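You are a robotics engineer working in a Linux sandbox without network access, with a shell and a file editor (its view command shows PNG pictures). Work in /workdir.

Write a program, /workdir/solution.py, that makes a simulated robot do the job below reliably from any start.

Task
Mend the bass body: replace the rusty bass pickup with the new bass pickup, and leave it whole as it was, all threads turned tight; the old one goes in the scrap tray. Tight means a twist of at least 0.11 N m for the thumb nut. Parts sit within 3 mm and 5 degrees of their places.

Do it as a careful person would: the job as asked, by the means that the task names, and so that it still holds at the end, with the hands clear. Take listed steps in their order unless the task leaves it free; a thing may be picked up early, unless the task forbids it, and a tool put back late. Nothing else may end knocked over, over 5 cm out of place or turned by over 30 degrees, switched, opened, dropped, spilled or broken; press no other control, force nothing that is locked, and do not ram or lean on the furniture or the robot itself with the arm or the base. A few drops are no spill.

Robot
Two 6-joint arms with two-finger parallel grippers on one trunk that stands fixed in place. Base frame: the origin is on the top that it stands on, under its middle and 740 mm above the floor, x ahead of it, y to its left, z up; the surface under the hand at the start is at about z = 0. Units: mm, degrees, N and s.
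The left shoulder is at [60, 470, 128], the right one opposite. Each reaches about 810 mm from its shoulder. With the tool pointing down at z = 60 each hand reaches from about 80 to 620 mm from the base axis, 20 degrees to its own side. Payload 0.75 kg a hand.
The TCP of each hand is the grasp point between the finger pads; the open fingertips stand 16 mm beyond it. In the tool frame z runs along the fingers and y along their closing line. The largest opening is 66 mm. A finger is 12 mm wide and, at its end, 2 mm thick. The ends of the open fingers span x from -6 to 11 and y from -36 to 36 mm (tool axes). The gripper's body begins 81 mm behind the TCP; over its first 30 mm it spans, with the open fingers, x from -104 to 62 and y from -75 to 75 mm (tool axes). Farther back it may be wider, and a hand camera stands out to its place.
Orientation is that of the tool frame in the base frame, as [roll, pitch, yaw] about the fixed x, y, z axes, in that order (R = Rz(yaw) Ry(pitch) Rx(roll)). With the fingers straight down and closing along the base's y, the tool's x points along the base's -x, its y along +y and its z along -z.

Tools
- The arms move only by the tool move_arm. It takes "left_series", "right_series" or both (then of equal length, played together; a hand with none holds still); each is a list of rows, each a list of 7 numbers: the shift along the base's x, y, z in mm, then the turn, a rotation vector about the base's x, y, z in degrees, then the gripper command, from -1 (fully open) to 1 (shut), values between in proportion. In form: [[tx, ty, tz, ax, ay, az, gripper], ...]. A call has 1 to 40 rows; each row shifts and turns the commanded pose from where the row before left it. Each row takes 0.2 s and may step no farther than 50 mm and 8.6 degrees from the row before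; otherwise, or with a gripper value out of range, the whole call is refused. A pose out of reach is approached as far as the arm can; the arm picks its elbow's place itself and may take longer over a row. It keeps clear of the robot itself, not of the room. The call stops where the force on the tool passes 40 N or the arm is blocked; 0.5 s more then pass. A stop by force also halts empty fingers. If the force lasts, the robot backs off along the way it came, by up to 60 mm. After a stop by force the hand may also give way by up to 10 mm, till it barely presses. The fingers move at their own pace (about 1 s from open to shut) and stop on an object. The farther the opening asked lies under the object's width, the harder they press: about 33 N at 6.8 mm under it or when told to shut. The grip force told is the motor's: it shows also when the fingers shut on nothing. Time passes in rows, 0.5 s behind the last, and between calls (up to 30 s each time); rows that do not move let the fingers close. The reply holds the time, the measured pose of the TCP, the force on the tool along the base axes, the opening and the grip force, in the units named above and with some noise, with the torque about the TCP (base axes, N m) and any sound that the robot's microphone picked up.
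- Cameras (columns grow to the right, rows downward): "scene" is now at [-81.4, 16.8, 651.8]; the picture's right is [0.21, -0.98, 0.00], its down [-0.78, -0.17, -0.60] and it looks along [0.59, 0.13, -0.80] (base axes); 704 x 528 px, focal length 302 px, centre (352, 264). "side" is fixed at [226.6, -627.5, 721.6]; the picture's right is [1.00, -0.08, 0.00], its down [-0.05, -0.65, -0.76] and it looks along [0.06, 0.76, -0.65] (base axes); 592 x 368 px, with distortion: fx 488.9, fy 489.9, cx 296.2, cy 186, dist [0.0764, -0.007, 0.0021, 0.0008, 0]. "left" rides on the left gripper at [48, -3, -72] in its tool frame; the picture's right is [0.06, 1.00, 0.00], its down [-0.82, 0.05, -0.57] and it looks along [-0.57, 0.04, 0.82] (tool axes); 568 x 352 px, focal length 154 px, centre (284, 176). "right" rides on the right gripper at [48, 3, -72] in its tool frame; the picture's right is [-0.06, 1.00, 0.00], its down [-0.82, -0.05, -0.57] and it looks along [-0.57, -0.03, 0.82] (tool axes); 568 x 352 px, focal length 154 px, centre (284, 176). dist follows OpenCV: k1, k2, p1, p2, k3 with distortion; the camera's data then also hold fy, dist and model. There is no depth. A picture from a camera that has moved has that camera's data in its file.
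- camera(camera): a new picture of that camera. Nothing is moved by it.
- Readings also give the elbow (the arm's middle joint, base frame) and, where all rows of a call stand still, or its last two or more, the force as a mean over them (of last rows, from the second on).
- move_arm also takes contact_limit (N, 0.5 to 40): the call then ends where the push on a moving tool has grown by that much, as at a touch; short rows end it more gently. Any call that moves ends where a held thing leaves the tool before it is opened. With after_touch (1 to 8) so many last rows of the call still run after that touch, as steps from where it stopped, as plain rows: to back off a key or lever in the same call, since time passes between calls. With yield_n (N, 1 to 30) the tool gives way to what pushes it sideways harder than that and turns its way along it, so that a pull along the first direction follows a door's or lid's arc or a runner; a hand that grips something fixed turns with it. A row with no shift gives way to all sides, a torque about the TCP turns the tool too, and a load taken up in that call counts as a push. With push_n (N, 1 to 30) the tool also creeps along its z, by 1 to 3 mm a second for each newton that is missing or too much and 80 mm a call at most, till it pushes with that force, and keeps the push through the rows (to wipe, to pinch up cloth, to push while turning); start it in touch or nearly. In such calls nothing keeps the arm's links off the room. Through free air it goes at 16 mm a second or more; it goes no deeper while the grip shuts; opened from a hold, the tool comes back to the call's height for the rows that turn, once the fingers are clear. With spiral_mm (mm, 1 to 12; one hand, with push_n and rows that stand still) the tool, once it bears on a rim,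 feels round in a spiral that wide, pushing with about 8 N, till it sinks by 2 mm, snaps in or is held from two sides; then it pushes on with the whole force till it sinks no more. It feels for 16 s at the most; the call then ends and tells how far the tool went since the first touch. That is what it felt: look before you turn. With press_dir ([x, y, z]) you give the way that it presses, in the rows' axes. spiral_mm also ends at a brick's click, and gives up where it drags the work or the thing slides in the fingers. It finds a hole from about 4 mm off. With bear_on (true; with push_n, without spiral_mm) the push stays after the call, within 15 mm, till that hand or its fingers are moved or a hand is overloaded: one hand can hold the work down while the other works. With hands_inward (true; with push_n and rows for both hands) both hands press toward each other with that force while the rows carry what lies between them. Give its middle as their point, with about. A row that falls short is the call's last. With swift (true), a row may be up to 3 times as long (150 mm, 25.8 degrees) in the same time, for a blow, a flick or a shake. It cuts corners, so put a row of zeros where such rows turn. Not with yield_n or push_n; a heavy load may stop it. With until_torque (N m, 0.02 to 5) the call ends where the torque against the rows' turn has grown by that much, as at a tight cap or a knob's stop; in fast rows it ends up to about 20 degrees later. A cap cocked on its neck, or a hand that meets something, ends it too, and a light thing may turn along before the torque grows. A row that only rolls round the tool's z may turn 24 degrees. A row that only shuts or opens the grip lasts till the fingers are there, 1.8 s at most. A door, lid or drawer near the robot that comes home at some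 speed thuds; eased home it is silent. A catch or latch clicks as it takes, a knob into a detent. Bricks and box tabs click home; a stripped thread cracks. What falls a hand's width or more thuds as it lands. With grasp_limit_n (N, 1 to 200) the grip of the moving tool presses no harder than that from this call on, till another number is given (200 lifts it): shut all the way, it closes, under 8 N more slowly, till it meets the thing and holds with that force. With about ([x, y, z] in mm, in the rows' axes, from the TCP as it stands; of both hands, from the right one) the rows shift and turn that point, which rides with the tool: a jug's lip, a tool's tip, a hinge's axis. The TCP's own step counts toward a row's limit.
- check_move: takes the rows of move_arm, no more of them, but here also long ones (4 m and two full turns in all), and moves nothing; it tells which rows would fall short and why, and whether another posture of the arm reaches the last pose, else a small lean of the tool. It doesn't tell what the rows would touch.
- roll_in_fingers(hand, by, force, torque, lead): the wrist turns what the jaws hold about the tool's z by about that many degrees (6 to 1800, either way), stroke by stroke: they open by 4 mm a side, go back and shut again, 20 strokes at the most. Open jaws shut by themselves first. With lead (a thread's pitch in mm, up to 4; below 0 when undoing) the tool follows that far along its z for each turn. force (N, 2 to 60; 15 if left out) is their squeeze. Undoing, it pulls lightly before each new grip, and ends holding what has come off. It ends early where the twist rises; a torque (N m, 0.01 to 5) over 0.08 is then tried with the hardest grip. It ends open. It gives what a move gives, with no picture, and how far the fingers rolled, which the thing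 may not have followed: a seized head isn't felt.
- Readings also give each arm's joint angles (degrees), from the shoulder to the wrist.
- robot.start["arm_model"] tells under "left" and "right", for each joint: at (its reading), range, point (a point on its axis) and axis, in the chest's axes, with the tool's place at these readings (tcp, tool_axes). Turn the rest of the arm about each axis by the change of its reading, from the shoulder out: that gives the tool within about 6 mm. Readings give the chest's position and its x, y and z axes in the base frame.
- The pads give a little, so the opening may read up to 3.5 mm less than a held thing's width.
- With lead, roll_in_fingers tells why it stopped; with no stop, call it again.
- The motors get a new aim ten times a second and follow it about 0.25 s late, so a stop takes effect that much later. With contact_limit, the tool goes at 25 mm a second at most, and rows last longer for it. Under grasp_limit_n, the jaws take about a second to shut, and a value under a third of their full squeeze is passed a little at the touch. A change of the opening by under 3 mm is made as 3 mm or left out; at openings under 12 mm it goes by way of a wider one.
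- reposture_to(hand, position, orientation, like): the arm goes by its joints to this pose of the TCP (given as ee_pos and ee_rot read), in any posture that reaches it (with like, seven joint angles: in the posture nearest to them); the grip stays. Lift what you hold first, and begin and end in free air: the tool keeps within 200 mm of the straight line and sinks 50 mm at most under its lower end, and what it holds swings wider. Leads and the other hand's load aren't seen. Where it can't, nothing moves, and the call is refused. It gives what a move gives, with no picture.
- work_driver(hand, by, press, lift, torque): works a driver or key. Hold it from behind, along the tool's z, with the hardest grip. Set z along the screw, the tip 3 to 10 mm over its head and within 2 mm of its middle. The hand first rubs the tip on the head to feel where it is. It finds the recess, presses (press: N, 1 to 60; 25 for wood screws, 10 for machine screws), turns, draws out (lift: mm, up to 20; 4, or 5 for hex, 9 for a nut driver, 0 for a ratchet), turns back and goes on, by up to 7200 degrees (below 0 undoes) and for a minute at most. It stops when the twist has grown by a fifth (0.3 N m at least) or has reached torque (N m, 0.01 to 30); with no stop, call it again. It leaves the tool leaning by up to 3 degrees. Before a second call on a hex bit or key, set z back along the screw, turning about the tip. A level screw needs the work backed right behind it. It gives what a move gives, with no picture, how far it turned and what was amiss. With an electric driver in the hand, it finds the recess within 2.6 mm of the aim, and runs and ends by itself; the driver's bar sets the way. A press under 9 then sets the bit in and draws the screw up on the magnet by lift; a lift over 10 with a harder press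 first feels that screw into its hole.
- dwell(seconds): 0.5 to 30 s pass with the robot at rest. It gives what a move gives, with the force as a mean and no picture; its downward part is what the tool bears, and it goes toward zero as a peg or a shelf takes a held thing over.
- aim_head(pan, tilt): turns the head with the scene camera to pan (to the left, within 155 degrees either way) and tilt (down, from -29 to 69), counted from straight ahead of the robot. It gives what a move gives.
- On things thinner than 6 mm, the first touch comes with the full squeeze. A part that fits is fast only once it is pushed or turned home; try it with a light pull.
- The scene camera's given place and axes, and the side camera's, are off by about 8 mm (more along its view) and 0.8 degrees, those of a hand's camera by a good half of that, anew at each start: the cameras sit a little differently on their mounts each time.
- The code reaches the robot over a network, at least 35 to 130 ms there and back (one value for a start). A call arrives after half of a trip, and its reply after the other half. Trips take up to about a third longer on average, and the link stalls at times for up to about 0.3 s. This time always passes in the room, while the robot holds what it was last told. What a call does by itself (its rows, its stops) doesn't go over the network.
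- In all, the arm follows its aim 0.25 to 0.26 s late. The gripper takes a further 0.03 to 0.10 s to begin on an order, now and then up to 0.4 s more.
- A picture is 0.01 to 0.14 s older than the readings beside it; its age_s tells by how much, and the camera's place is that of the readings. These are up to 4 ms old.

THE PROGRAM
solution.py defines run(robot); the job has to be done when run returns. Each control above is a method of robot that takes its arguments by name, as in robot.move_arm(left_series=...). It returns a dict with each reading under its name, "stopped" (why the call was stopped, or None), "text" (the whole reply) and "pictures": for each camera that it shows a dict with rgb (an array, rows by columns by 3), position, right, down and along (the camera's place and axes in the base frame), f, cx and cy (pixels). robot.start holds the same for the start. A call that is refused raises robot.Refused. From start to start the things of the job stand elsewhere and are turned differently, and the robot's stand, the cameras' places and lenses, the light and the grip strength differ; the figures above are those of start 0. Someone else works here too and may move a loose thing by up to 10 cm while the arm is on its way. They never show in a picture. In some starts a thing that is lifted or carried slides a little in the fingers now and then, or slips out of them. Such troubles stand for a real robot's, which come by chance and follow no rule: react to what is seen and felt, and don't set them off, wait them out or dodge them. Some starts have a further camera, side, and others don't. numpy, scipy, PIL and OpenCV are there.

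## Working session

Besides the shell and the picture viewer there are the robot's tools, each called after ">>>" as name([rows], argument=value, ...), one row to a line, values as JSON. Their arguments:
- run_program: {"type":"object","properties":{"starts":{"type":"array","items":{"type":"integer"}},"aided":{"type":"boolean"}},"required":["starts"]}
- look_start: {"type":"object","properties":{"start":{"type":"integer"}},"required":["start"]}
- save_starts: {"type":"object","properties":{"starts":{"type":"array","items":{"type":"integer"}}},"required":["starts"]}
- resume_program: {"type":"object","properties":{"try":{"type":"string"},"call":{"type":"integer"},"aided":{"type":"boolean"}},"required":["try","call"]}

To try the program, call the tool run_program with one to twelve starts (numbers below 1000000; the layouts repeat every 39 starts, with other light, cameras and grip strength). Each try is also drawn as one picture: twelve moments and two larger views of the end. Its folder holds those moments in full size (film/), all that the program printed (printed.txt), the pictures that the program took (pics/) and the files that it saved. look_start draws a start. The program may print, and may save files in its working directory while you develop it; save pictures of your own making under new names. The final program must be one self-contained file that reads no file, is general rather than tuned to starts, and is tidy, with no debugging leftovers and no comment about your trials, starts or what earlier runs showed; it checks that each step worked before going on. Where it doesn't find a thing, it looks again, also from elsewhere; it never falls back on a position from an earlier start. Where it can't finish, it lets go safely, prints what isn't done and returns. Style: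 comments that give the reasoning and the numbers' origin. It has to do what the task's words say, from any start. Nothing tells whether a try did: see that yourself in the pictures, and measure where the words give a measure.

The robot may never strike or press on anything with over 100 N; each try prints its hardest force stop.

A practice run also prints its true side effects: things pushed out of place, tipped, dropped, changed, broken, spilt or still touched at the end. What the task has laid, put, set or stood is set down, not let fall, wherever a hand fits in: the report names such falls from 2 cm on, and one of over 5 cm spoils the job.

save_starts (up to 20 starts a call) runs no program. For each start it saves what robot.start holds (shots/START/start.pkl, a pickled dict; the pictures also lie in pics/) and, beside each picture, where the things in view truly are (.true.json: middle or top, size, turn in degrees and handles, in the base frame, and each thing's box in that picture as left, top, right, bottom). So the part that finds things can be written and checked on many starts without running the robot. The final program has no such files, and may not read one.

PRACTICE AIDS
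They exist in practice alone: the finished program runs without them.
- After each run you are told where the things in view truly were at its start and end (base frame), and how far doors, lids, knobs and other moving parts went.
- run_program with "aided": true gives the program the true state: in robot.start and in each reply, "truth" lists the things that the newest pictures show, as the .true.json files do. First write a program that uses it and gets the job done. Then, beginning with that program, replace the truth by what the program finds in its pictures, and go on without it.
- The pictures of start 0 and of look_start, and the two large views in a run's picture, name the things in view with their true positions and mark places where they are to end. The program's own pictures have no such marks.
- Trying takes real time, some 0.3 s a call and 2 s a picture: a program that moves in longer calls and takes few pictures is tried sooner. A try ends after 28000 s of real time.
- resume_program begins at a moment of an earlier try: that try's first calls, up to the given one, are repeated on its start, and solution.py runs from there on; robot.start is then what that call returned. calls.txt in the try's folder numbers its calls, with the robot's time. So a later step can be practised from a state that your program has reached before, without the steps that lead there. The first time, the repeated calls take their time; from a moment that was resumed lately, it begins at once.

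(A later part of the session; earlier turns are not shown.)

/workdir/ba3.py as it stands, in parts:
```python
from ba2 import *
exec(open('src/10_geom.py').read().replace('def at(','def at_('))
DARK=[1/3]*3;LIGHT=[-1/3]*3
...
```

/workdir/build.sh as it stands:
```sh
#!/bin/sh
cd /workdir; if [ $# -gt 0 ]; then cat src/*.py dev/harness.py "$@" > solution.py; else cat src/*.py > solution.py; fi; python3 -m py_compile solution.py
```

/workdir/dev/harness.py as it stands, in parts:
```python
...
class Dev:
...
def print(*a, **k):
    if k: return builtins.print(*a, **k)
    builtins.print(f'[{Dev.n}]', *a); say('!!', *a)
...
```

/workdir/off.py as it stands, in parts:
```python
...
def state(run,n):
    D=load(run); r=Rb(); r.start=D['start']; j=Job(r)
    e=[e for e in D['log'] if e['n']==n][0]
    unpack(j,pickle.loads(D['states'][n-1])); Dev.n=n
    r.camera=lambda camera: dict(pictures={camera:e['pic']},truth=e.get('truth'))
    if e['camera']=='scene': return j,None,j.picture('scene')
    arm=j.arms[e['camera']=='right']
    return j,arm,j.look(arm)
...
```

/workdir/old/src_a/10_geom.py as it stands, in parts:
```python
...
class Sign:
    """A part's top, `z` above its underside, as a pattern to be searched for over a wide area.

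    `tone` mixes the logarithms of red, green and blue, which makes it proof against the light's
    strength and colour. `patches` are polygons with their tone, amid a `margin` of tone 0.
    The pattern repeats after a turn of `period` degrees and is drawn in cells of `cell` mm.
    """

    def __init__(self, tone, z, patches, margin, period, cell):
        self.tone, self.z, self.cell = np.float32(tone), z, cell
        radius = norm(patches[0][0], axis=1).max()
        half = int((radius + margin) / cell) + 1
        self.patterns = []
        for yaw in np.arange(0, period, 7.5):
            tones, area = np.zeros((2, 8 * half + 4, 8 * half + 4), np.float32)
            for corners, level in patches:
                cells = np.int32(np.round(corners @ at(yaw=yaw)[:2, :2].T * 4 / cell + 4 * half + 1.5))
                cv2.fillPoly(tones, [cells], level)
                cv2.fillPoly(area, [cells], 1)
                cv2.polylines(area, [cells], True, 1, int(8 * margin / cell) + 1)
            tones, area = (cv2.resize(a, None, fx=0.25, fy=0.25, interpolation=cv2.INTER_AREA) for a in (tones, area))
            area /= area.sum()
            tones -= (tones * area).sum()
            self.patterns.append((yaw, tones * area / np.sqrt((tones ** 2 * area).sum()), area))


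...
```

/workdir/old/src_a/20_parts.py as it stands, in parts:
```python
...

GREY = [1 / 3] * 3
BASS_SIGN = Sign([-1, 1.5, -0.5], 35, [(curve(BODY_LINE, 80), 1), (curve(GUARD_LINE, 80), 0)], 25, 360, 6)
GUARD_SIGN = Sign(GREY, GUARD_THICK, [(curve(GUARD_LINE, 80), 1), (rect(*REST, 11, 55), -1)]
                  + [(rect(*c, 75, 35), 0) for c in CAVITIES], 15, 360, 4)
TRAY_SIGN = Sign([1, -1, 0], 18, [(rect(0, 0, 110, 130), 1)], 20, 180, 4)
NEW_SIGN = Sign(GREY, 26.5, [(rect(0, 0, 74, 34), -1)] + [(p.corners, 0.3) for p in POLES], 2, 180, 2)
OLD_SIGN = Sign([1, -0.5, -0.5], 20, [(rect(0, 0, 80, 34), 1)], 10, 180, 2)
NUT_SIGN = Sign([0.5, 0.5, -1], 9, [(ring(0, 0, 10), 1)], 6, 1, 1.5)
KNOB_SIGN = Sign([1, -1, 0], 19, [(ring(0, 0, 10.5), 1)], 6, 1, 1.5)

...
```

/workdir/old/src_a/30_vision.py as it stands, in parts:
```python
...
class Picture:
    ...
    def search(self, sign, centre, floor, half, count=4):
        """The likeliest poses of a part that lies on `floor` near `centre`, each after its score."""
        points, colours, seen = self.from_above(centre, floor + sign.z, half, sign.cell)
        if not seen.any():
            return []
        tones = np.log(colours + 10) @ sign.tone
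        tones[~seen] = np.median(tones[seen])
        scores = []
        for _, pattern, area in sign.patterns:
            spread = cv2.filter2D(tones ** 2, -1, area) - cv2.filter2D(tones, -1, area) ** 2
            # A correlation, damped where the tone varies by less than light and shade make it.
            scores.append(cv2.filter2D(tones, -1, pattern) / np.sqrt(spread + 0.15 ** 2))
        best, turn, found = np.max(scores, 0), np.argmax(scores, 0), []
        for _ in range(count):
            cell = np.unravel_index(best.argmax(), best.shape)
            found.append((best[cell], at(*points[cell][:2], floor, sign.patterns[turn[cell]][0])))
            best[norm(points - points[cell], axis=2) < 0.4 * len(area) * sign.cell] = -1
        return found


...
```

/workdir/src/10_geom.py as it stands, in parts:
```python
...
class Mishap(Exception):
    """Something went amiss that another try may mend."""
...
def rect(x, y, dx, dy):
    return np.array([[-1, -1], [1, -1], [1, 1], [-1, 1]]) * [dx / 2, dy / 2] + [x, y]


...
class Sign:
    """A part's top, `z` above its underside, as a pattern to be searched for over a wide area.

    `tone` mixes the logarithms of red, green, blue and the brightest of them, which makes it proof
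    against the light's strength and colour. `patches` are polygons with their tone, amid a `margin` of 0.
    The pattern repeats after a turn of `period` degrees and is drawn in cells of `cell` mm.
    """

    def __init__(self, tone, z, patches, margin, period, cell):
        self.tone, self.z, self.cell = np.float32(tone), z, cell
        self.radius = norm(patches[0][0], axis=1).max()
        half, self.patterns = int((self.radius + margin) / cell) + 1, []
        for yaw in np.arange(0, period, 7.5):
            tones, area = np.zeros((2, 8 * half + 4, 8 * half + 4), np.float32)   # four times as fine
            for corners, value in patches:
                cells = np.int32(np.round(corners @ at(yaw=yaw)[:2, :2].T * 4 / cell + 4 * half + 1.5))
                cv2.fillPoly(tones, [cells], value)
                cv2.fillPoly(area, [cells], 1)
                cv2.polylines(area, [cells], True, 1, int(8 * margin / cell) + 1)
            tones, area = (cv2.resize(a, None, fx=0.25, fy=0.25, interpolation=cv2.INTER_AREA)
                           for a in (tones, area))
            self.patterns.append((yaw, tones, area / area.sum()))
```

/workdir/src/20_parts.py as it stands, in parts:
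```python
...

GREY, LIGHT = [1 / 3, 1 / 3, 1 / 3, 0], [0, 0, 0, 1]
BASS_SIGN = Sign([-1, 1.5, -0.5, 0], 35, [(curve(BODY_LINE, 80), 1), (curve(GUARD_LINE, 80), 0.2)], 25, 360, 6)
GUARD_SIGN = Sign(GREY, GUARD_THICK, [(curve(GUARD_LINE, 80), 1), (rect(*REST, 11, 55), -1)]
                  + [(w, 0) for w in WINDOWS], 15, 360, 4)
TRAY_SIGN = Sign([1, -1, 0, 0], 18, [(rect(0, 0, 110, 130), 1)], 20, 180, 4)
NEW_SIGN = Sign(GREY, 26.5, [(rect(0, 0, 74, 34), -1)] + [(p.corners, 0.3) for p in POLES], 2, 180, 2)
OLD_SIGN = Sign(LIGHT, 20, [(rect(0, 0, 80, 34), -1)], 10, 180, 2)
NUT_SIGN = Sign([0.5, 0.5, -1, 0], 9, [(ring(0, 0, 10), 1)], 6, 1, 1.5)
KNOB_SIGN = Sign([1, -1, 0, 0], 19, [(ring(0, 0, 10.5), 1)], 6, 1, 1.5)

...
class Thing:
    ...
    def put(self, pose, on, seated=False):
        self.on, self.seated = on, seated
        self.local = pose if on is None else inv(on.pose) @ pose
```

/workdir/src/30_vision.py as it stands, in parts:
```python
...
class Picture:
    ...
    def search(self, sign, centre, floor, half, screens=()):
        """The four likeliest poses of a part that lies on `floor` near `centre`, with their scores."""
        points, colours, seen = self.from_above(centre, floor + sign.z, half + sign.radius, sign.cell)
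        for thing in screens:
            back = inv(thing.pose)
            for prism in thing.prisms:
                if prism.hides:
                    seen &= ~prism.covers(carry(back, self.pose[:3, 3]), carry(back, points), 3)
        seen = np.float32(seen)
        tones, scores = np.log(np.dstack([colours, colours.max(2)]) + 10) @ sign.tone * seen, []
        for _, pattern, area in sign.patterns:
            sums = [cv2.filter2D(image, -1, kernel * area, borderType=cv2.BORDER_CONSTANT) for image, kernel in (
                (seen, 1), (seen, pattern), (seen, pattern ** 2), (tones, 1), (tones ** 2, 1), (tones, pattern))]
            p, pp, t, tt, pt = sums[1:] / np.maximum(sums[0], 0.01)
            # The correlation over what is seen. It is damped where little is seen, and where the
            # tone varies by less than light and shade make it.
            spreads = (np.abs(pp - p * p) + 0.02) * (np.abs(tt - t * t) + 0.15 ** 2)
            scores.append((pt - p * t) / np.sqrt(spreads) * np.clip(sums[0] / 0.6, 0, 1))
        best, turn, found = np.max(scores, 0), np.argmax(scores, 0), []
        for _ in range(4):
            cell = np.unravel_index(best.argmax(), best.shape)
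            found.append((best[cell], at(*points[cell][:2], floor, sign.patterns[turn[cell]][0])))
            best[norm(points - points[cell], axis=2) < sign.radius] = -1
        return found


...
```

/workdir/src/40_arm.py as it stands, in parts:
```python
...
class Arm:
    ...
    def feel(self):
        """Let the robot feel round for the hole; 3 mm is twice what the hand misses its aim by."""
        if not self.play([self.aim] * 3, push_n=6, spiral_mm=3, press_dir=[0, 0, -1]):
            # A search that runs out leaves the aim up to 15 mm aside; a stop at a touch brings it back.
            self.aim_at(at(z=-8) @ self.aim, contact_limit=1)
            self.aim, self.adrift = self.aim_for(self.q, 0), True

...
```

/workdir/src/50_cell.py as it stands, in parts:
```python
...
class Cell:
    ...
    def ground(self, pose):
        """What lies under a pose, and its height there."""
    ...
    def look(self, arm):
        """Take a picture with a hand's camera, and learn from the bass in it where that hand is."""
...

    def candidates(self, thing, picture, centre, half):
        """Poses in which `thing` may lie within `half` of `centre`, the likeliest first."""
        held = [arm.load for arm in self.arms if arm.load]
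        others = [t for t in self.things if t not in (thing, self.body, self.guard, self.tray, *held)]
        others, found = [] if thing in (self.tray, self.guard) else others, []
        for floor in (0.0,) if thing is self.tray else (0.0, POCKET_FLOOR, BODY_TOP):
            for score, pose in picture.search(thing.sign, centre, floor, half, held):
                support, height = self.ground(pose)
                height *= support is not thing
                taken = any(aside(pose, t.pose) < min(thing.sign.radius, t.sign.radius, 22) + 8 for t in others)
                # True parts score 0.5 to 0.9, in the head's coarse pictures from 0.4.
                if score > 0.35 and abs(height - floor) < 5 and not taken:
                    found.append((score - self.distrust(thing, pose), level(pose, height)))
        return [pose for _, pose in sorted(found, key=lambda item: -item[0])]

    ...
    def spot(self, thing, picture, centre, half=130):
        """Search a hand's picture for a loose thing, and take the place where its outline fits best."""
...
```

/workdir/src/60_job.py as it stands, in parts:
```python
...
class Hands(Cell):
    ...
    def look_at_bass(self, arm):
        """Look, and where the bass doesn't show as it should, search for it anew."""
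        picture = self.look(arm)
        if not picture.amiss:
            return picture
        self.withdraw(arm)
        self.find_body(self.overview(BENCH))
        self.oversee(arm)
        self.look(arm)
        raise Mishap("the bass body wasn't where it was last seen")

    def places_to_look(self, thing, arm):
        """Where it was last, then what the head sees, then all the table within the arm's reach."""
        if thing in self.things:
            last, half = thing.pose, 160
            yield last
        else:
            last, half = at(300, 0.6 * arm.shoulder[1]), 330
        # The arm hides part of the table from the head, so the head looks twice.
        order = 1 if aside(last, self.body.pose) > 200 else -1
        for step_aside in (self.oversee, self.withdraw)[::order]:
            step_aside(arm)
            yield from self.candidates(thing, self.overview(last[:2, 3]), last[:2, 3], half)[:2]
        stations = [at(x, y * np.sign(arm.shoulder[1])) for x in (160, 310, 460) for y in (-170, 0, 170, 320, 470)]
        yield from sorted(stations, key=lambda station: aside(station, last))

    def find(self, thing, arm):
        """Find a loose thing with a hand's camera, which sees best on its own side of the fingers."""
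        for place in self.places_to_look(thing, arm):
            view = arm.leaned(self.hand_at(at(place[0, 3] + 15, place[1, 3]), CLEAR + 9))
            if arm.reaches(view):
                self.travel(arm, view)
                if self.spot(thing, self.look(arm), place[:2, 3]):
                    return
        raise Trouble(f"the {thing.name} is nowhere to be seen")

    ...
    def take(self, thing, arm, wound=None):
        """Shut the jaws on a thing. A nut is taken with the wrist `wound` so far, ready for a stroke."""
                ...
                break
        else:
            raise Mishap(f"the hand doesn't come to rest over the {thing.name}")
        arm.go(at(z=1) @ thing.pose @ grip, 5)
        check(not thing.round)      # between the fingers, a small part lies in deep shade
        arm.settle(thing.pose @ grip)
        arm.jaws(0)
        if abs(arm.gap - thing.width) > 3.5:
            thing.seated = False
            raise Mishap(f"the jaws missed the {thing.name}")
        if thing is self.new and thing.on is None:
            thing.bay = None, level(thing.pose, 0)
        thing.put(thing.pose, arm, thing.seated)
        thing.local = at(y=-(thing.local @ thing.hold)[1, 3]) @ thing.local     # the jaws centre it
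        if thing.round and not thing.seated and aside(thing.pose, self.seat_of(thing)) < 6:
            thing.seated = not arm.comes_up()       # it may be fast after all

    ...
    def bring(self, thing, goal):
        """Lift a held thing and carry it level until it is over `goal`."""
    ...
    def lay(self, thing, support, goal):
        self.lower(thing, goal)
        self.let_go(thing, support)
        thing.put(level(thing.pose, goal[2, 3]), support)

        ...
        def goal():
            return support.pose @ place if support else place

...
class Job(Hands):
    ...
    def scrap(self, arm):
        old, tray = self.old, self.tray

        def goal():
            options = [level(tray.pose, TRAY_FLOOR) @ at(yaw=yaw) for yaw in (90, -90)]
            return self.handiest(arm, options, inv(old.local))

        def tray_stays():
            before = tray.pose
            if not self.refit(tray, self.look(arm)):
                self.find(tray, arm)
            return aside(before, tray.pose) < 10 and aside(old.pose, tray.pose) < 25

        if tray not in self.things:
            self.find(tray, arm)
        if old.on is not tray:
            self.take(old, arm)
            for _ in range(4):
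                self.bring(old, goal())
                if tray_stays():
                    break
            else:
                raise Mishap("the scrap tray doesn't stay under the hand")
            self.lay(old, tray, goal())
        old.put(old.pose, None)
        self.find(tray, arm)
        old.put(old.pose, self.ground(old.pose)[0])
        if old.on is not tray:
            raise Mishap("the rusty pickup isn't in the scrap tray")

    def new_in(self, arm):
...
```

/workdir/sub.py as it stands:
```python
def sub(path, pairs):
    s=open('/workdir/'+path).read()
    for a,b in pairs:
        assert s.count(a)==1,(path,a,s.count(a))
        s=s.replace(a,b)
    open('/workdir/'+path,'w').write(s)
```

```bash
cd /workdir; python3 - <<'E'
from sub import sub
sub('src/20_parts.py',[
('''GREY, LIGHT = [1 / 3, 1 / 3, 1 / 3, 0], [0, 0, 0, 1]
BASS_SIGN = Sign([-1, 1.5, -0.5, 0],''','''GREY = [1 / 3] * 3
BASS_SIGN = Sign([-1, 1.5, -0.5],'''),
('Sign([1, -1, 0, 0], 18,','Sign([1, -1, 0], 18,'),
('OLD_SIGN = Sign(LIGHT, 20, [(rect(0, 0, 80, 34), -1)], 10, 180, 2)','OLD_SIGN = Sign([0, 2, -2], 26, [(rect(0, 0, 68, 28), 1)], 10, 180, 2)'),
('Sign([0.5, 0.5, -1, 0], 9,','Sign([0.5, 0.5, -1], 9,'),
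('Sign([1, -1, 0, 0], 19,','Sign([1, -1, 0], 19,'),
])
sub('src/10_geom.py',[('''of red, green, blue and the brightest of them, which makes it proof
    against the light's strength and colour.''','''of red, green and blue, which makes it proof against the
    light's strength and colour.''')])
sub('src/30_vision.py',[('np.log(np.dstack([colours, colours.max(2)]) + 10) @ sign.tone','np.log(colours + 10) @ sign.tone')])
sub('src/50_cell.py',[
('''    def candidates(self, thing, picture, centre, half):
        """Poses in which `thing` may lie within `half` of `centre`, the likeliest first."""
''','''    def candidates(self, thing, picture, centre, half, least=0.45):
        """Poses in which `thing` may lie within `half` of `centre`, the likeliest first.

        True parts score 0.5 to 0.9 in a hand's picture, and from 0.4 in the head's coarse one.
        """
'''),
('''                # True parts score 0.5 to 0.9, in the head's coarse pictures from 0.4.
                if score > 0.35 and''','''                if score > least and'''),
])
sub('src/60_job.py',[
('last[:2, 3], half)[:2]','last[:2, 3], half, 0.35)[:2]'),
('''which sees best on its own side of the fingers."""''','''which sees best on its own side of the fingers.

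        Returns the picture that shows it.
        """'''),
('''                if self.spot(thing, self.look(arm), place[:2, 3]):
                    return
''','''                picture = self.look(arm)
                if self.spot(thing, picture, place[:2, 3]):
                    return picture
'''),
('''            thing.seated = False
            raise Mishap(f"the jaws missed''','''            thing.seated = False
            thing.false_leads.append(thing.pose)
            raise Mishap(f"the jaws missed'''),
('''        if tray not in self.things:
            self.find(tray, arm)
        if old.on is not tray:
            self.take(old, arm)
            for _ in range(4):
                self.bring(old, goal())
                if tray_stays():
                    break
            else:
                raise Mishap("the scrap tray doesn't stay under the hand")
            self.lay(old, tray, goal())
        old.put(old.pose, None)
        self.find(tray, arm)
        old.put(old.pose, self.ground(old.pose)[0])
        if old.on is not tray:
            raise Mishap("the rusty pickup isn't in the scrap tray")
''','''        def lies_in_tray():
            picture = self.find(tray, arm)
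            for pose in self.candidates(old, picture, tray.pose[:2, 3], 40):
                if self.ground(pose)[0] is tray and not old.seated:
                    old.put(pose, tray)
                    return True
            return False

        if old.on is not arm and lies_in_tray():    # it may have slipped out of the fingers into it
            return
        self.take(old, arm)
        for _ in range(4):
            self.bring(old, goal())
            if tray_stays():
                break
        else:
            raise Mishap("the scrap tray doesn't stay under the hand")
        self.lay(old, tray, goal())
        if not lies_in_tray():
            raise Mishap("the rusty pickup isn't in the scrap tray")
'''),
])
E
./build.sh dev/none.py; cat > /tmp/t6.py <<'E'
import sys; sys.path.insert(0,'/workdir')
from off import *
import builtins,io,re
Dev.out=io.StringIO()
for run in ['028_start11','028_start25','028_start4','028_start7','027_start1','027_start2','027_start3','027_start5','024_start0']:
  out=[]
  for l in open(f'runs/{run}/trace.txt'):
    m=re.match(r'(\d+) +cand ([a-z ]+?)( \[|$)',l.rstrip())
    if not m: continue
    n=int(m[1])
    try: j,arm,P=state(run,n)
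    except Exception as e: out.append(f'{n} err'); continue
    if arm is None: continue
    t=[t for t in j.all if t.name==m[2]][0]
    sc=max(s for fl in ((0,) if t is j.tray else (0,40)) for s,p in P.search(t.sign,arm.pose[:2,3],fl,60)[:1])
    out.append(f'{n} {m[2][:7]} {sc:.2f}')
  builtins.print(run,'|'.join(out))
E
python3 /tmp/t6.py
```

```text
028_start11 271 scrap t 0.84|289 scrap t 0.68|294 new pic 0.39|299 new pic 0.63|348 thumb n 0.90|460 thumb n 0.87|561 volume  0.81
028_start25 289 scrap t 0.81|310 scrap t 0.67|315 new pic 0.36|317 new pic 0.62|364 thumb n 0.89|469 thumb n 0.89|572 volume  0.81
028_start4 279 scrap t 0.82|300 scrap t 0.73|305 new pic 0.61|331 new pic 0.48|361 new pic 0.49|407 thumb n 0.88|510 thumb n 0.88
028_start7 275 scrap t 0.82|294 scrap t 0.70|299 new pic 0.73|345 pickgua 0.53|373 thumb n 0.89|510 thumb n 0.88|621 volume  0.80
027_start1 256 scrap t 0.81|279 new pic 0.64|321 thumb n 0.68|420 thumb n 0.88|529 volume  0.82
027_start2 250 scrap t 0.79|274 new pic 0.70|342 thumb n 0.68|446 thumb n 0.89|561 volume  0.83
027_start3 263 scrap t 0.82|286 new pic 0.63|327 thumb n 0.69|425 thumb n 0.88|530 volume  0.82
027_start5 251 scrap t 0.82|274 new pic 0.67|320 thumb n 0.71|443 thumb n 0.88|552 volume  0.83
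024_start0 248 scrap t 0.81|261 scrap t 0.59|263 scrap t 0.62|265 scrap t 0.58|267 scrap t 0.62|270 scrap t 0.58|272 scrap t 0.62|274 scrap t 0.58|276 scrap t 0.61|279 scrap t 0.59|281 scrap t 0.60|283 scrap t 0.58|285 scrap t 0.62|288 scrap t 0.58|290 scrap t 0.62|292 scrap t 0.58|294 scrap t 0.62|297 scrap t 0.58|303 scrap t 0.59|305 scrap t 0.62|310 rusty p 0.60|315 rusty p 0.61
```

```bash
cd /workdir; sed -i 's/least=0.45):/least=0.42):/' src/50_cell.py; ./build.sh dev/none.py
cat > sm.sh <<'E'
#!/bin/sh
# sm.sh RUN : printed + warnings per start
for d in /workdir/runs/$1_start*; do echo "## $(basename $d) calls $(grep -cE '^[0-9]+ [LR] ' $d/trace.txt) feel $(grep -c 'fit_in.feel' $d/trace.txt) timeouts $(grep -c 'feel.aim_at\|feel.feel\|force on the tool changed' $d/trace.txt) unsure $(grep -c UNSURE $d/trace.txt)"; sed 's/thumb nut tightened with/T/; s/; trying again//; s/The bass has its new pickup and is whole again/OK/' $d/printed.txt | tr '\n' ' ' | cut -c1-${2:-700}; echo; done
E
chmod +x sm.sh
```

```text
(no output)
```

>>> run_program(starts=[4,6,8,9,10,12,13,14], aided=true)

```text
start 4: the program ran to its end; ended at 1150 s after 620 calls; force stops 0; side effects: none; picture: runs/031_start4/film.png
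truly, at the start (base frame, mm): bass pickguard middle [326.0, -40.0, 49.0], turned -90.0 degrees; bass pickup middle [335.0, -70.0, 42.0], turned -90.0 degrees; bass pickup middle [162.0, 300.0, 14.0], turned 73.0 degrees; thumb nut middle [403.0, 51.0, 48.0], turned -90.0 degrees; thumb nut middle [263.0, -107.0, 48.0], turned -90.0 degrees; volume knob middle [253.0, 43.0, 53.0], turned -90.0 degrees; rusty bass pickup middle [335.0, 10.0, 42.0], turned -90.0 degrees; scrap tray top [340.0, 282.0, 4.0], turned -14.0 degrees; bass body middle [336.0, -23.0, 27.0], turned -90.0 degrees; scrap tray middle [340.0, 282.0, 12.0], turned -14.0 degrees; bushing nut middle [275.0, -275.0, 20.0], turned -90.0 degrees; string retainer middle [321.0, -275.0, 14.0], turned 180.0 degrees; bushing nut middle [225.0, -275.0, 20.0], turned -90.0 degrees; bass body leaflet middle [611.0, -18.0, 139.0], turned -84.0 degrees; parts board middle [295.0, -305.0, 10.0], turned -90.0 degrees; string nut middle [365.0, -305.0, 18.0], turned 0.0 degrees
truly, at the end (base frame, mm): bass pickguard middle [325.0, -44.0, 49.0], turned -90.0 degrees; bass pickup middle [335.0, -74.0, 42.0], turned -89.0 degrees; bass pickup middle [334.0, 6.0, 42.0], turned 91.0 degrees; thumb nut middle [402.0, 48.0, 48.0], turned -56.0 degrees; thumb nut middle [264.0, -111.0, 48.0], turned -36.0 degrees; volume knob middle [252.0, 39.0, 53.0], turned -89.0 degrees; rusty bass pickup middle [338.0, 286.0, 18.0], turned 166.0 degrees; scrap tray top [340.0, 282.0, 4.0], turned -14.0 degrees; bushing nut middle [275.0, -275.0, 20.0], turned -90.0 degrees; bushing nut middle [225.0, -275.0, 20.0], turned -90.0 degrees; bushing nut middle [275.0, -330.0, 20.0], turned -90.0 degrees; bushing nut middle [225.0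, -330.0, 20.0], turned -90.0 degrees; string retainer middle [321.0, -275.0, 14.0], turned 180.0 degrees; truss rod cover middle [321.0, -329.0, 17.0], turned -90.0 degrees; parts board middle [295.0, -305.0, 10.0], turned -90.0 degrees; string nut middle [365.0, -305.0, 18.0], turned 0.0 degrees
[325] the new pickup doesn't sit in its place; trying again
[474] thumb nut tightened with 0.24 N m
[587] thumb nut tightened with 0.24 N m
[615] The bass has its new pickup and is whole again.

start 6: the program ran to its end; ended at 1108 s after 595 calls; force stops 0; side effects: none; picture: runs/031_start6/film.png
truly, at the start (base frame, mm): bass pickguard middle [326.0, -40.0, 49.0], turned -90.0 degrees; bass pickup middle [335.0, -70.0, 42.0], turned -90.0 degrees; bass pickup middle [406.0, 273.0, 14.0], turned -111.0 degrees; thumb nut middle [403.0, 51.0, 48.0], turned -90.0 degrees; thumb nut middle [263.0, -107.0, 48.0], turned -90.0 degrees; volume knob middle [253.0, 43.0, 53.0], turned -90.0 degrees; rusty bass pickup middle [335.0, 10.0, 42.0], turned -90.0 degrees; scrap tray top [188.0, 317.0, 4.0], turned 138.0 degrees; bass body middle [336.0, -23.0, 27.0], turned -90.0 degrees; scrap tray middle [188.0, 317.0, 12.0], turned 138.0 degrees; bass body leaflet middle [589.0, 20.0, 139.0], turned -87.0 degrees; string retainer middle [321.0, -275.0, 14.0], turned 180.0 degrees; bushing nut middle [275.0, -275.0, 20.0], turned -90.0 degrees; bushing nut middle [225.0, -275.0, 20.0], turned -90.0 degrees; string nut middle [365.0, -305.0, 18.0], turned 0.0 degrees; parts board middle [295.0, -305.0, 10.0], turned -90.0 degrees
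truly, at the end (base frame, mm): bass pickguard middle [321.0, -42.0, 49.0], turned -89.0 degrees; bass pickup middle [331.0, -73.0, 42.0], turned -89.0 degrees; bass pickup middle [329.0, 7.0, 42.0], turned -89.0 degrees; thumb nut middle [397.0, 50.0, 48.0], turned -53.0 degrees; thumb nut middle [260.0, -111.0, 48.0], turned -28.0 degrees; volume knob middle [247.0, 39.0, 53.0], turned -89.0 degrees; rusty bass pickup middle [185.0, 324.0, 18.0], turned 138.0 degrees; scrap tray top [188.0, 317.0, 4.0], turned 138.0 degrees; bushing nut middle [225.0, -275.0, 20.0], turned -90.0 degrees; bushing nut middle [275.0, -275.0, 20.0], turned -90.0 degrees; bushing nut middle [225.0, -330.0, 20.0], turned -90.0 degrees; bushing nut middle [275.0, -330.0, 20.0], turned -90.0 degrees; string retainer middle [321.0, -275.0, 14.0], turned 180.0 degrees; parts board middle [295.0, -305.0, 10.0], turned -90.0 degrees; truss rod cover middle [321.0, -329.0, 17.0], turned -90.0 degrees; scrap tray middle [188.0, 317.0, 12.0], turned 138.0 degrees
[457] thumb nut tightened with 0.25 N m
[566] thumb nut tightened with 0.24 N m
[590] The bass has its new pickup and is whole again.

start 8: the program ran to its end; ended at 1181 s after 645 calls; force stops 0; side effects: none; picture: runs/031_start8/film.png
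truly, at the start (base frame, mm): bass pickguard middle [326.0, -40.0, 49.0], turned -90.0 degrees; bass pickup middle [335.0, -70.0, 42.0], turned -90.0 degrees; bass pickup middle [200.0, 219.0, 14.0], turned -176.0 degrees; thumb nut middle [403.0, 51.0, 48.0], turned -90.0 degrees; thumb nut middle [263.0, -107.0, 48.0], turned -90.0 degrees; volume knob middle [253.0, 43.0, 53.0], turned -90.0 degrees; rusty bass pickup middle [335.0, 10.0, 42.0], turned -90.0 degrees; scrap tray top [329.0, 302.0, 4.0], turned 79.0 degrees; bass body middle [336.0, -23.0, 27.0], turned -90.0 degrees; bass body leaflet middle [605.0, -64.0, 139.0], turned -82.0 degrees; scrap tray middle [329.0, 302.0, 12.0], turned 79.0 degrees; string retainer middle [321.0, -275.0, 14.0], turned 180.0 degrees; bushing nut middle [275.0, -275.0, 20.0], turned -90.0 degrees; bushing nut middle [225.0, -275.0, 20.0], turned -90.0 degrees; string nut middle [365.0, -305.0, 18.0], turned 0.0 degrees; parts board middle [295.0, -305.0, 10.0], turned -90.0 degrees
truly, at the end (base frame, mm): bass pickguard middle [323.0, -44.0, 49.0], turned -90.0 degrees; bass pickup middle [333.0, -74.0, 42.0], turned -90.0 degrees; bass pickup middle [334.0, 6.0, 42.0], turned -90.0 degrees; thumb nut middle [401.0, 48.0, 48.0], turned -58.0 degrees; thumb nut middle [262.0, -111.0, 48.0], turned -35.0 degrees; volume knob middle [251.0, 39.0, 53.0], turned -93.0 degrees; rusty bass pickup middle [324.0, 306.0, 18.0], turned -101.0 degrees; scrap tray top [329.0, 302.0, 4.0], turned 79.0 degrees; bushing nut middle [275.0, -275.0, 20.0], turned -90.0 degrees; bushing nut middle [225.0, -275.0, 20.0], turned -90.0 degrees; bushing nut middle [275.0, -330.0, 20.0], turned -90.0 degrees; bushing nut middle [225.0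, -330.0, 20.0], turned -90.0 degrees; string retainer middle [321.0, -275.0, 14.0], turned 180.0 degrees; parts board middle [295.0, -305.0, 10.0], turned -90.0 degrees; truss rod cover middle [321.0, -329.0, 17.0], turned -90.0 degrees; scrap tray middle [329.0, 302.0, 12.0], turned 79.0 degrees
[473] thumb nut tightened with 0.24 N m
[596] thumb nut tightened with 0.24 N m
[641] The bass has its new pickup and is whole again.

start 9: the program ran to its end; ended at 1108 s after 628 calls; force stops 0; side effects: none; picture: runs/031_start9/film.png
truly, at the start (base frame, mm): bass pickguard middle [326.0, -40.0, 49.0], turned -90.0 degrees; bass pickup middle [335.0, -70.0, 42.0], turned -90.0 degrees; bass pickup middle [510.0, 256.0, 14.0], turned -66.0 degrees; thumb nut middle [403.0, 51.0, 48.0], turned -90.0 degrees; thumb nut middle [263.0, -107.0, 48.0], turned -90.0 degrees; volume knob middle [253.0, 43.0, 53.0], turned -90.0 degrees; rusty bass pickup middle [335.0, 10.0, 42.0], turned -90.0 degrees; scrap tray top [214.0, 296.0, 4.0], turned 141.0 degrees; bass body middle [336.0, -23.0, 27.0], turned -90.0 degrees; bass body leaflet middle [588.0, -136.0, 139.0], turned -87.0 degrees; string retainer middle [321.0, -275.0, 14.0], turned 180.0 degrees; scrap tray middle [214.0, 296.0, 12.0], turned 141.0 degrees; bushing nut middle [275.0, -275.0, 20.0], turned -90.0 degrees; string nut middle [365.0, -305.0, 18.0], turned 0.0 degrees; bushing nut middle [225.0, -275.0, 20.0], turned -90.0 degrees; parts board middle [295.0, -305.0, 10.0], turned -90.0 degrees
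truly, at the end (base frame, mm): bass pickguard middle [323.0, -36.0, 49.0], turned -89.0 degrees; bass pickup middle [332.0, -67.0, 42.0], turned -89.0 degrees; bass pickup middle [330.0, 12.0, 42.0], turned -89.0 degrees; thumb nut middle [397.0, 56.0, 48.0], turned -51.0 degrees; thumb nut middle [262.0, -107.0, 48.0], turned -38.0 degrees; volume knob middle [247.0, 43.0, 53.0], turned -88.0 degrees; rusty bass pickup middle [211.0, 302.0, 18.0], turned 141.0 degrees; scrap tray top [214.0, 296.0, 4.0], turned 141.0 degrees; bushing nut middle [275.0, -275.0, 20.0], turned -90.0 degrees; bushing nut middle [225.0, -275.0, 20.0], turned -90.0 degrees; bushing nut middle [275.0, -330.0, 20.0], turned -90.0 degrees; bushing nut middle [225.0, -330.0, 20.0], turned -90.0 degrees; string retainer middle [321.0, -275.0, 14.0], turned 180.0 degrees; scrap tray middle [214.0, 296.0, 12.0], turned 141.0 degrees; truss rod cover middle [321.0, -329.0, 17.0], turned -90.0 degrees; parts board middle [295.0, -305.0, 10.0], turned -90.0 degrees
[473] thumb nut tightened with 0.28 N m
[579] thumb nut tightened with 0.27 N m
[624] The bass has its new pickup and is whole again.

start 10: the program ran to its end; ended at 1274 s after 696 calls; force stops 0; side effects: none; picture: runs/031_start10/film.png
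truly, at the start (base frame, mm): bass pickguard middle [326.0, -40.0, 49.0], turned -90.0 degrees; bass pickup middle [335.0, -70.0, 42.0], turned -90.0 degrees; bass pickup middle [370.0, 257.0, 14.0], turned -65.0 degrees; thumb nut middle [403.0, 51.0, 48.0], turned -90.0 degrees; thumb nut middle [263.0, -107.0, 48.0], turned -90.0 degrees; volume knob middle [253.0, 43.0, 53.0], turned -90.0 degrees; rusty bass pickup middle [335.0, 10.0, 42.0], turned -90.0 degrees; scrap tray top [68.0, 256.0, 4.0], turned -6.0 degrees; bass body middle [336.0, -22.0, 27.0], turned -90.0 degrees; bushing nut middle [275.0, -275.0, 20.0], turned -90.0 degrees; bushing nut middle [225.0, -275.0, 20.0], turned -90.0 degrees; string retainer middle [321.0, -275.0, 14.0], turned -180.0 degrees; shipping label middle [280.0, 620.0, 75.0], turned -90.0 degrees; parts board middle [295.0, -305.0, 10.0], turned -90.0 degrees; string nut middle [365.0, -305.0, 18.0], turned 0.0 degrees; label feeder middle [306.0, 620.0, 38.0], turned -90.0 degrees
truly, at the end (base frame, mm): bass pickguard middle [323.0, -36.0, 49.0], turned -89.0 degrees; bass pickup middle [333.0, -67.0, 42.0], turned -88.0 degrees; bass pickup middle [330.0, 13.0, 42.0], turned -89.0 degrees; thumb nut middle [397.0, 56.0, 48.0], turned -67.0 degrees; thumb nut middle [261.0, -106.0, 48.0], turned -34.0 degrees; volume knob middle [247.0, 44.0, 53.0], turned -88.0 degrees; rusty bass pickup middle [66.0, 265.0, 18.0], turned 174.0 degrees; scrap tray top [68.0, 256.0, 4.0], turned -6.0 degrees; bushing nut middle [225.0, -275.0, 20.0], turned -90.0 degrees; bushing nut middle [275.0, -275.0, 20.0], turned -90.0 degrees; bushing nut middle [225.0, -330.0, 20.0], turned -90.0 degrees; bushing nut middle [275.0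, -330.0, 20.0], turned -90.0 degrees; string retainer middle [321.0, -275.0, 14.0], turned -180.0 degrees; parts board middle [295.0, -305.0, 10.0], turned -90.0 degrees; truss rod cover middle [321.0, -328.0, 17.0], turned -90.0 degrees; string nut middle [365.0, -305.0, 18.0], turned 0.0 degrees
[317] the new pickup doesn't sit in its place; trying again
[342] the new pickup doesn't sit in its place; trying again
[369] the new pickup doesn't sit in its place; trying again
[533] thumb nut tightened with 0.24 N m
[643] the thumb nut slipped out of the fingers; trying again
[665] thumb nut tightened with 0.28 N m
[691] The bass has its new pickup and is whole again.

start 12: the program ran to its end; ended at 1115 s after 596 calls; force stops 0; side effects: none; picture: runs/031_start12/film.png
truly, at the start (base frame, mm): bass pickguard middle [326.0, -40.0, 49.0], turned -90.0 degrees; bass pickup middle [335.0, -70.0, 42.0], turned -90.0 degrees; bass pickup middle [178.0, 282.0, 14.0], turned -64.0 degrees; thumb nut middle [403.0, 51.0, 48.0], turned -90.0 degrees; thumb nut middle [263.0, -107.0, 48.0], turned -90.0 degrees; volume knob middle [253.0, 43.0, 53.0], turned -90.0 degrees; rusty bass pickup middle [335.0, 10.0, 42.0], turned -90.0 degrees; scrap tray top [324.0, 278.0, 4.0], turned 30.0 degrees; bass body middle [336.0, -23.0, 27.0], turned -90.0 degrees; bass body leaflet middle [584.0, -129.0, 139.0], turned -88.0 degrees; string retainer middle [321.0, -275.0, 14.0], turned 180.0 degrees; bushing nut middle [275.0, -275.0, 20.0], turned -90.0 degrees; bushing nut middle [225.0, -275.0, 20.0], turned -90.0 degrees; string nut middle [365.0, -305.0, 18.0], turned 0.0 degrees; scrap tray middle [324.0, 278.0, 12.0], turned 30.0 degrees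; parts board middle [295.0, -305.0, 10.0], turned -90.0 degrees
truly, at the end (base frame, mm): bass pickguard middle [324.0, -41.0, 49.0], turned -90.0 degrees; bass pickup middle [334.0, -72.0, 42.0], turned -90.0 degrees; bass pickup middle [334.0, 8.0, 42.0], turned -90.0 degrees; thumb nut middle [402.0, 50.0, 48.0], turned -56.0 degrees; thumb nut middle [262.0, -108.0, 48.0], turned -34.0 degrees; volume knob middle [252.0, 42.0, 53.0], turned -90.0 degrees; rusty bass pickup middle [320.0, 281.0, 18.0], turned -150.0 degrees; scrap tray top [324.0, 278.0, 4.0], turned 30.0 degrees; bushing nut middle [275.0, -275.0, 20.0], turned -90.0 degrees; bushing nut middle [225.0, -275.0, 20.0], turned -90.0 degrees; bushing nut middle [275.0, -330.0, 20.0], turned -90.0 degrees; bushing nut middle [225.0, -330.0, 20.0], turned -90.0 degrees; string retainer middle [321.0, -275.0, 14.0], turned 180.0 degrees; truss rod cover middle [321.0, -329.0, 17.0], turned -90.0 degrees; parts board middle [295.0, -305.0, 10.0], turned -90.0 degrees; scrap tray middle [324.0, 278.0, 12.0], turned 30.0 degrees
[313] the new pickup is no longer where it was seen; trying again
[457] thumb nut tightened with 0.25 N m
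[563] thumb nut tightened with 0.24 N m
[591] The bass has its new pickup and is whole again.

start 13: the program ran to its end; ended at 1065 s after 583 calls; force stops 0; side effects: none; picture: runs/031_start13/film.png
truly, at the start (base frame, mm): bass pickguard middle [326.0, -40.0, 49.0], turned -90.0 degrees; bass pickup middle [335.0, -70.0, 42.0], turned -90.0 degrees; bass pickup middle [407.0, 406.0, 14.0], turned -35.0 degrees; thumb nut middle [403.0, 51.0, 48.0], turned -90.0 degrees; thumb nut middle [263.0, -107.0, 48.0], turned -90.0 degrees; volume knob middle [253.0, 43.0, 53.0], turned -90.0 degrees; rusty bass pickup middle [335.0, 10.0, 42.0], turned -90.0 degrees; scrap tray top [265.0, 251.0, 4.0], turned -67.0 degrees; bass body middle [336.0, -23.0, 27.0], turned -90.0 degrees; string retainer middle [321.0, -275.0, 14.0], turned 180.0 degrees; bass body leaflet middle [634.0, -77.0, 139.0], turned -88.0 degrees; bushing nut middle [275.0, -275.0, 20.0], turned -90.0 degrees; string nut middle [365.0, -305.0, 18.0], turned 0.0 degrees; bushing nut middle [225.0, -275.0, 20.0], turned -90.0 degrees; scrap tray middle [265.0, 251.0, 12.0], turned -67.0 degrees; parts board middle [295.0, -305.0, 10.0], turned -90.0 degrees
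truly, at the end (base frame, mm): bass pickguard middle [323.0, -37.0, 49.0], turned -89.0 degrees; bass pickup middle [333.0, -66.0, 42.0], turned -88.0 degrees; bass pickup middle [330.0, 14.0, 42.0], turned -88.0 degrees; thumb nut middle [397.0, 57.0, 48.0], turned -57.0 degrees; thumb nut middle [262.0, -105.0, 48.0], turned -40.0 degrees; volume knob middle [247.0, 44.0, 53.0], turned -89.0 degrees; rusty bass pickup middle [262.0, 254.0, 18.0], turned -67.0 degrees; scrap tray top [265.0, 251.0, 4.0], turned -67.0 degrees; bushing nut middle [275.0, -275.0, 20.0], turned -90.0 degrees; bushing nut middle [225.0, -275.0, 20.0], turned -90.0 degrees; bushing nut middle [275.0, -330.0, 20.0], turned -90.0 degrees; bushing nut middle [225.0, -330.0, 20.0], turned -90.0 degrees; string retainer middle [321.0, -275.0, 14.0], turned 180.0 degrees; parts board middle [295.0, -305.0, 10.0], turned -90.0 degrees; truss rod cover middle [321.0, -329.0, 17.0], turned -90.0 degrees; scrap tray middle [265.0, 251.0, 12.0], turned -67.0 degrees
[450] thumb nut tightened with 0.29 N m
[552] thumb nut tightened with 0.26 N m
[578] The bass has its new pickup and is whole again.

start 14: the program ran to its end; ended at 1055 s after 585 calls; force stops 0; side effects: none; picture: runs/031_start14/film.png
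truly, at the start (base frame, mm): bass pickguard middle [326.0, -40.0, 49.0], turned -90.0 degrees; bass pickup middle [335.0, -70.0, 42.0], turned -90.0 degrees; bass pickup middle [331.0, 364.0, 14.0], turned 90.0 degrees; thumb nut middle [403.0, 51.0, 48.0], turned -90.0 degrees; thumb nut middle [263.0, -107.0, 48.0], turned -90.0 degrees; volume knob middle [253.0, 43.0, 53.0], turned -90.0 degrees; rusty bass pickup middle [335.0, 10.0, 42.0], turned -90.0 degrees; scrap tray top [272.0, 254.0, 4.0], turned 70.0 degrees; bass body middle [336.0, -23.0, 27.0], turned -90.0 degrees; bushing nut middle [275.0, -275.0, 20.0], turned -90.0 degrees; bushing nut middle [225.0, -275.0, 20.0], turned -90.0 degrees; string retainer middle [321.0, -275.0, 14.0], turned 180.0 degrees; scrap tray middle [272.0, 254.0, 12.0], turned 70.0 degrees; parts board middle [295.0, -305.0, 10.0], turned -90.0 degrees; string nut middle [365.0, -305.0, 18.0], turned 0.0 degrees; bushing nut middle [275.0, -330.0, 20.0], turned -90.0 degrees
truly, at the end (base frame, mm): bass pickguard middle [326.0, -41.0, 49.0], turned -89.0 degrees; bass pickup middle [335.0, -72.0, 42.0], turned -89.0 degrees; bass pickup middle [334.0, 8.0, 42.0], turned 91.0 degrees; thumb nut middle [401.0, 51.0, 48.0], turned -57.0 degrees; thumb nut middle [263.0, -109.0, 48.0], turned -43.0 degrees; volume knob middle [251.0, 41.0, 53.0], turned -90.0 degrees; rusty bass pickup middle [268.0, 257.0, 18.0], turned -110.0 degrees; scrap tray top [272.0, 254.0, 4.0], turned 70.0 degrees; bushing nut middle [275.0, -275.0, 20.0], turned -90.0 degrees; bushing nut middle [225.0, -275.0, 20.0], turned -90.0 degrees; bushing nut middle [275.0, -330.0, 20.0], turned -90.0 degrees; bushing nut middle [225.0, -330.0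, 20.0], turned -90.0 degrees; string retainer middle [321.0, -275.0, 14.0], turned 180.0 degrees; scrap tray middle [272.0, 254.0, 12.0], turned 70.0 degrees; parts board middle [295.0, -305.0, 10.0], turned -90.0 degrees; truss rod cover middle [321.0, -329.0, 17.0], turned -90.0 degrees
[450] thumb nut tightened with 0.27 N m
[553] thumb nut tightened with 0.26 N m
[580] The bass has its new pickup and is whole again.
```

```bash
cd /workdir; ./sm.sh 031
```

```text
## 031_start10 calls 573 feel 2 timeouts 0 unsure 7
[317] the new pickup doesn't sit in its place [342] the new pickup doesn't sit in its place [369] the new pickup doesn't sit in its place [533] T 0.24 N m [643] the thumb nut slipped out of the fingers [665] T 0.28 N m [691] OK. 

## 031_start12 calls 493 feel 2 timeouts 0 unsure 10
[313] the new pickup is no longer where it was seen [457] T 0.25 N m [563] T 0.24 N m [591] OK. 

## 031_start13 calls 479 feel 0 timeouts 0 unsure 7
[450] T 0.29 N m [552] T 0.26 N m [578] OK. 

## 031_start14 calls 483 feel 2 timeouts 0 unsure 8
[450] T 0.27 N m [553] T 0.26 N m [580] OK. 

## 031_start4 calls 512 feel 3 timeouts 0 unsure 9
[325] the new pickup doesn't sit in its place [474] T 0.24 N m [587] T 0.24 N m [615] OK. 

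## 031_start6 calls 494 feel 2 timeouts 0 unsure 7
[457] T 0.25 N m [566] T 0.24 N m [590] OK. 

## 031_start8 calls 543 feel 3 timeouts 0 unsure 7
[473] T 0.24 N m [596] T 0.24 N m [641] OK. 

## 031_start9 calls 525 feel 2 timeouts 0 unsure 8
[473] T 0.28 N m [579] T 0.27 N m [624] OK. 
```

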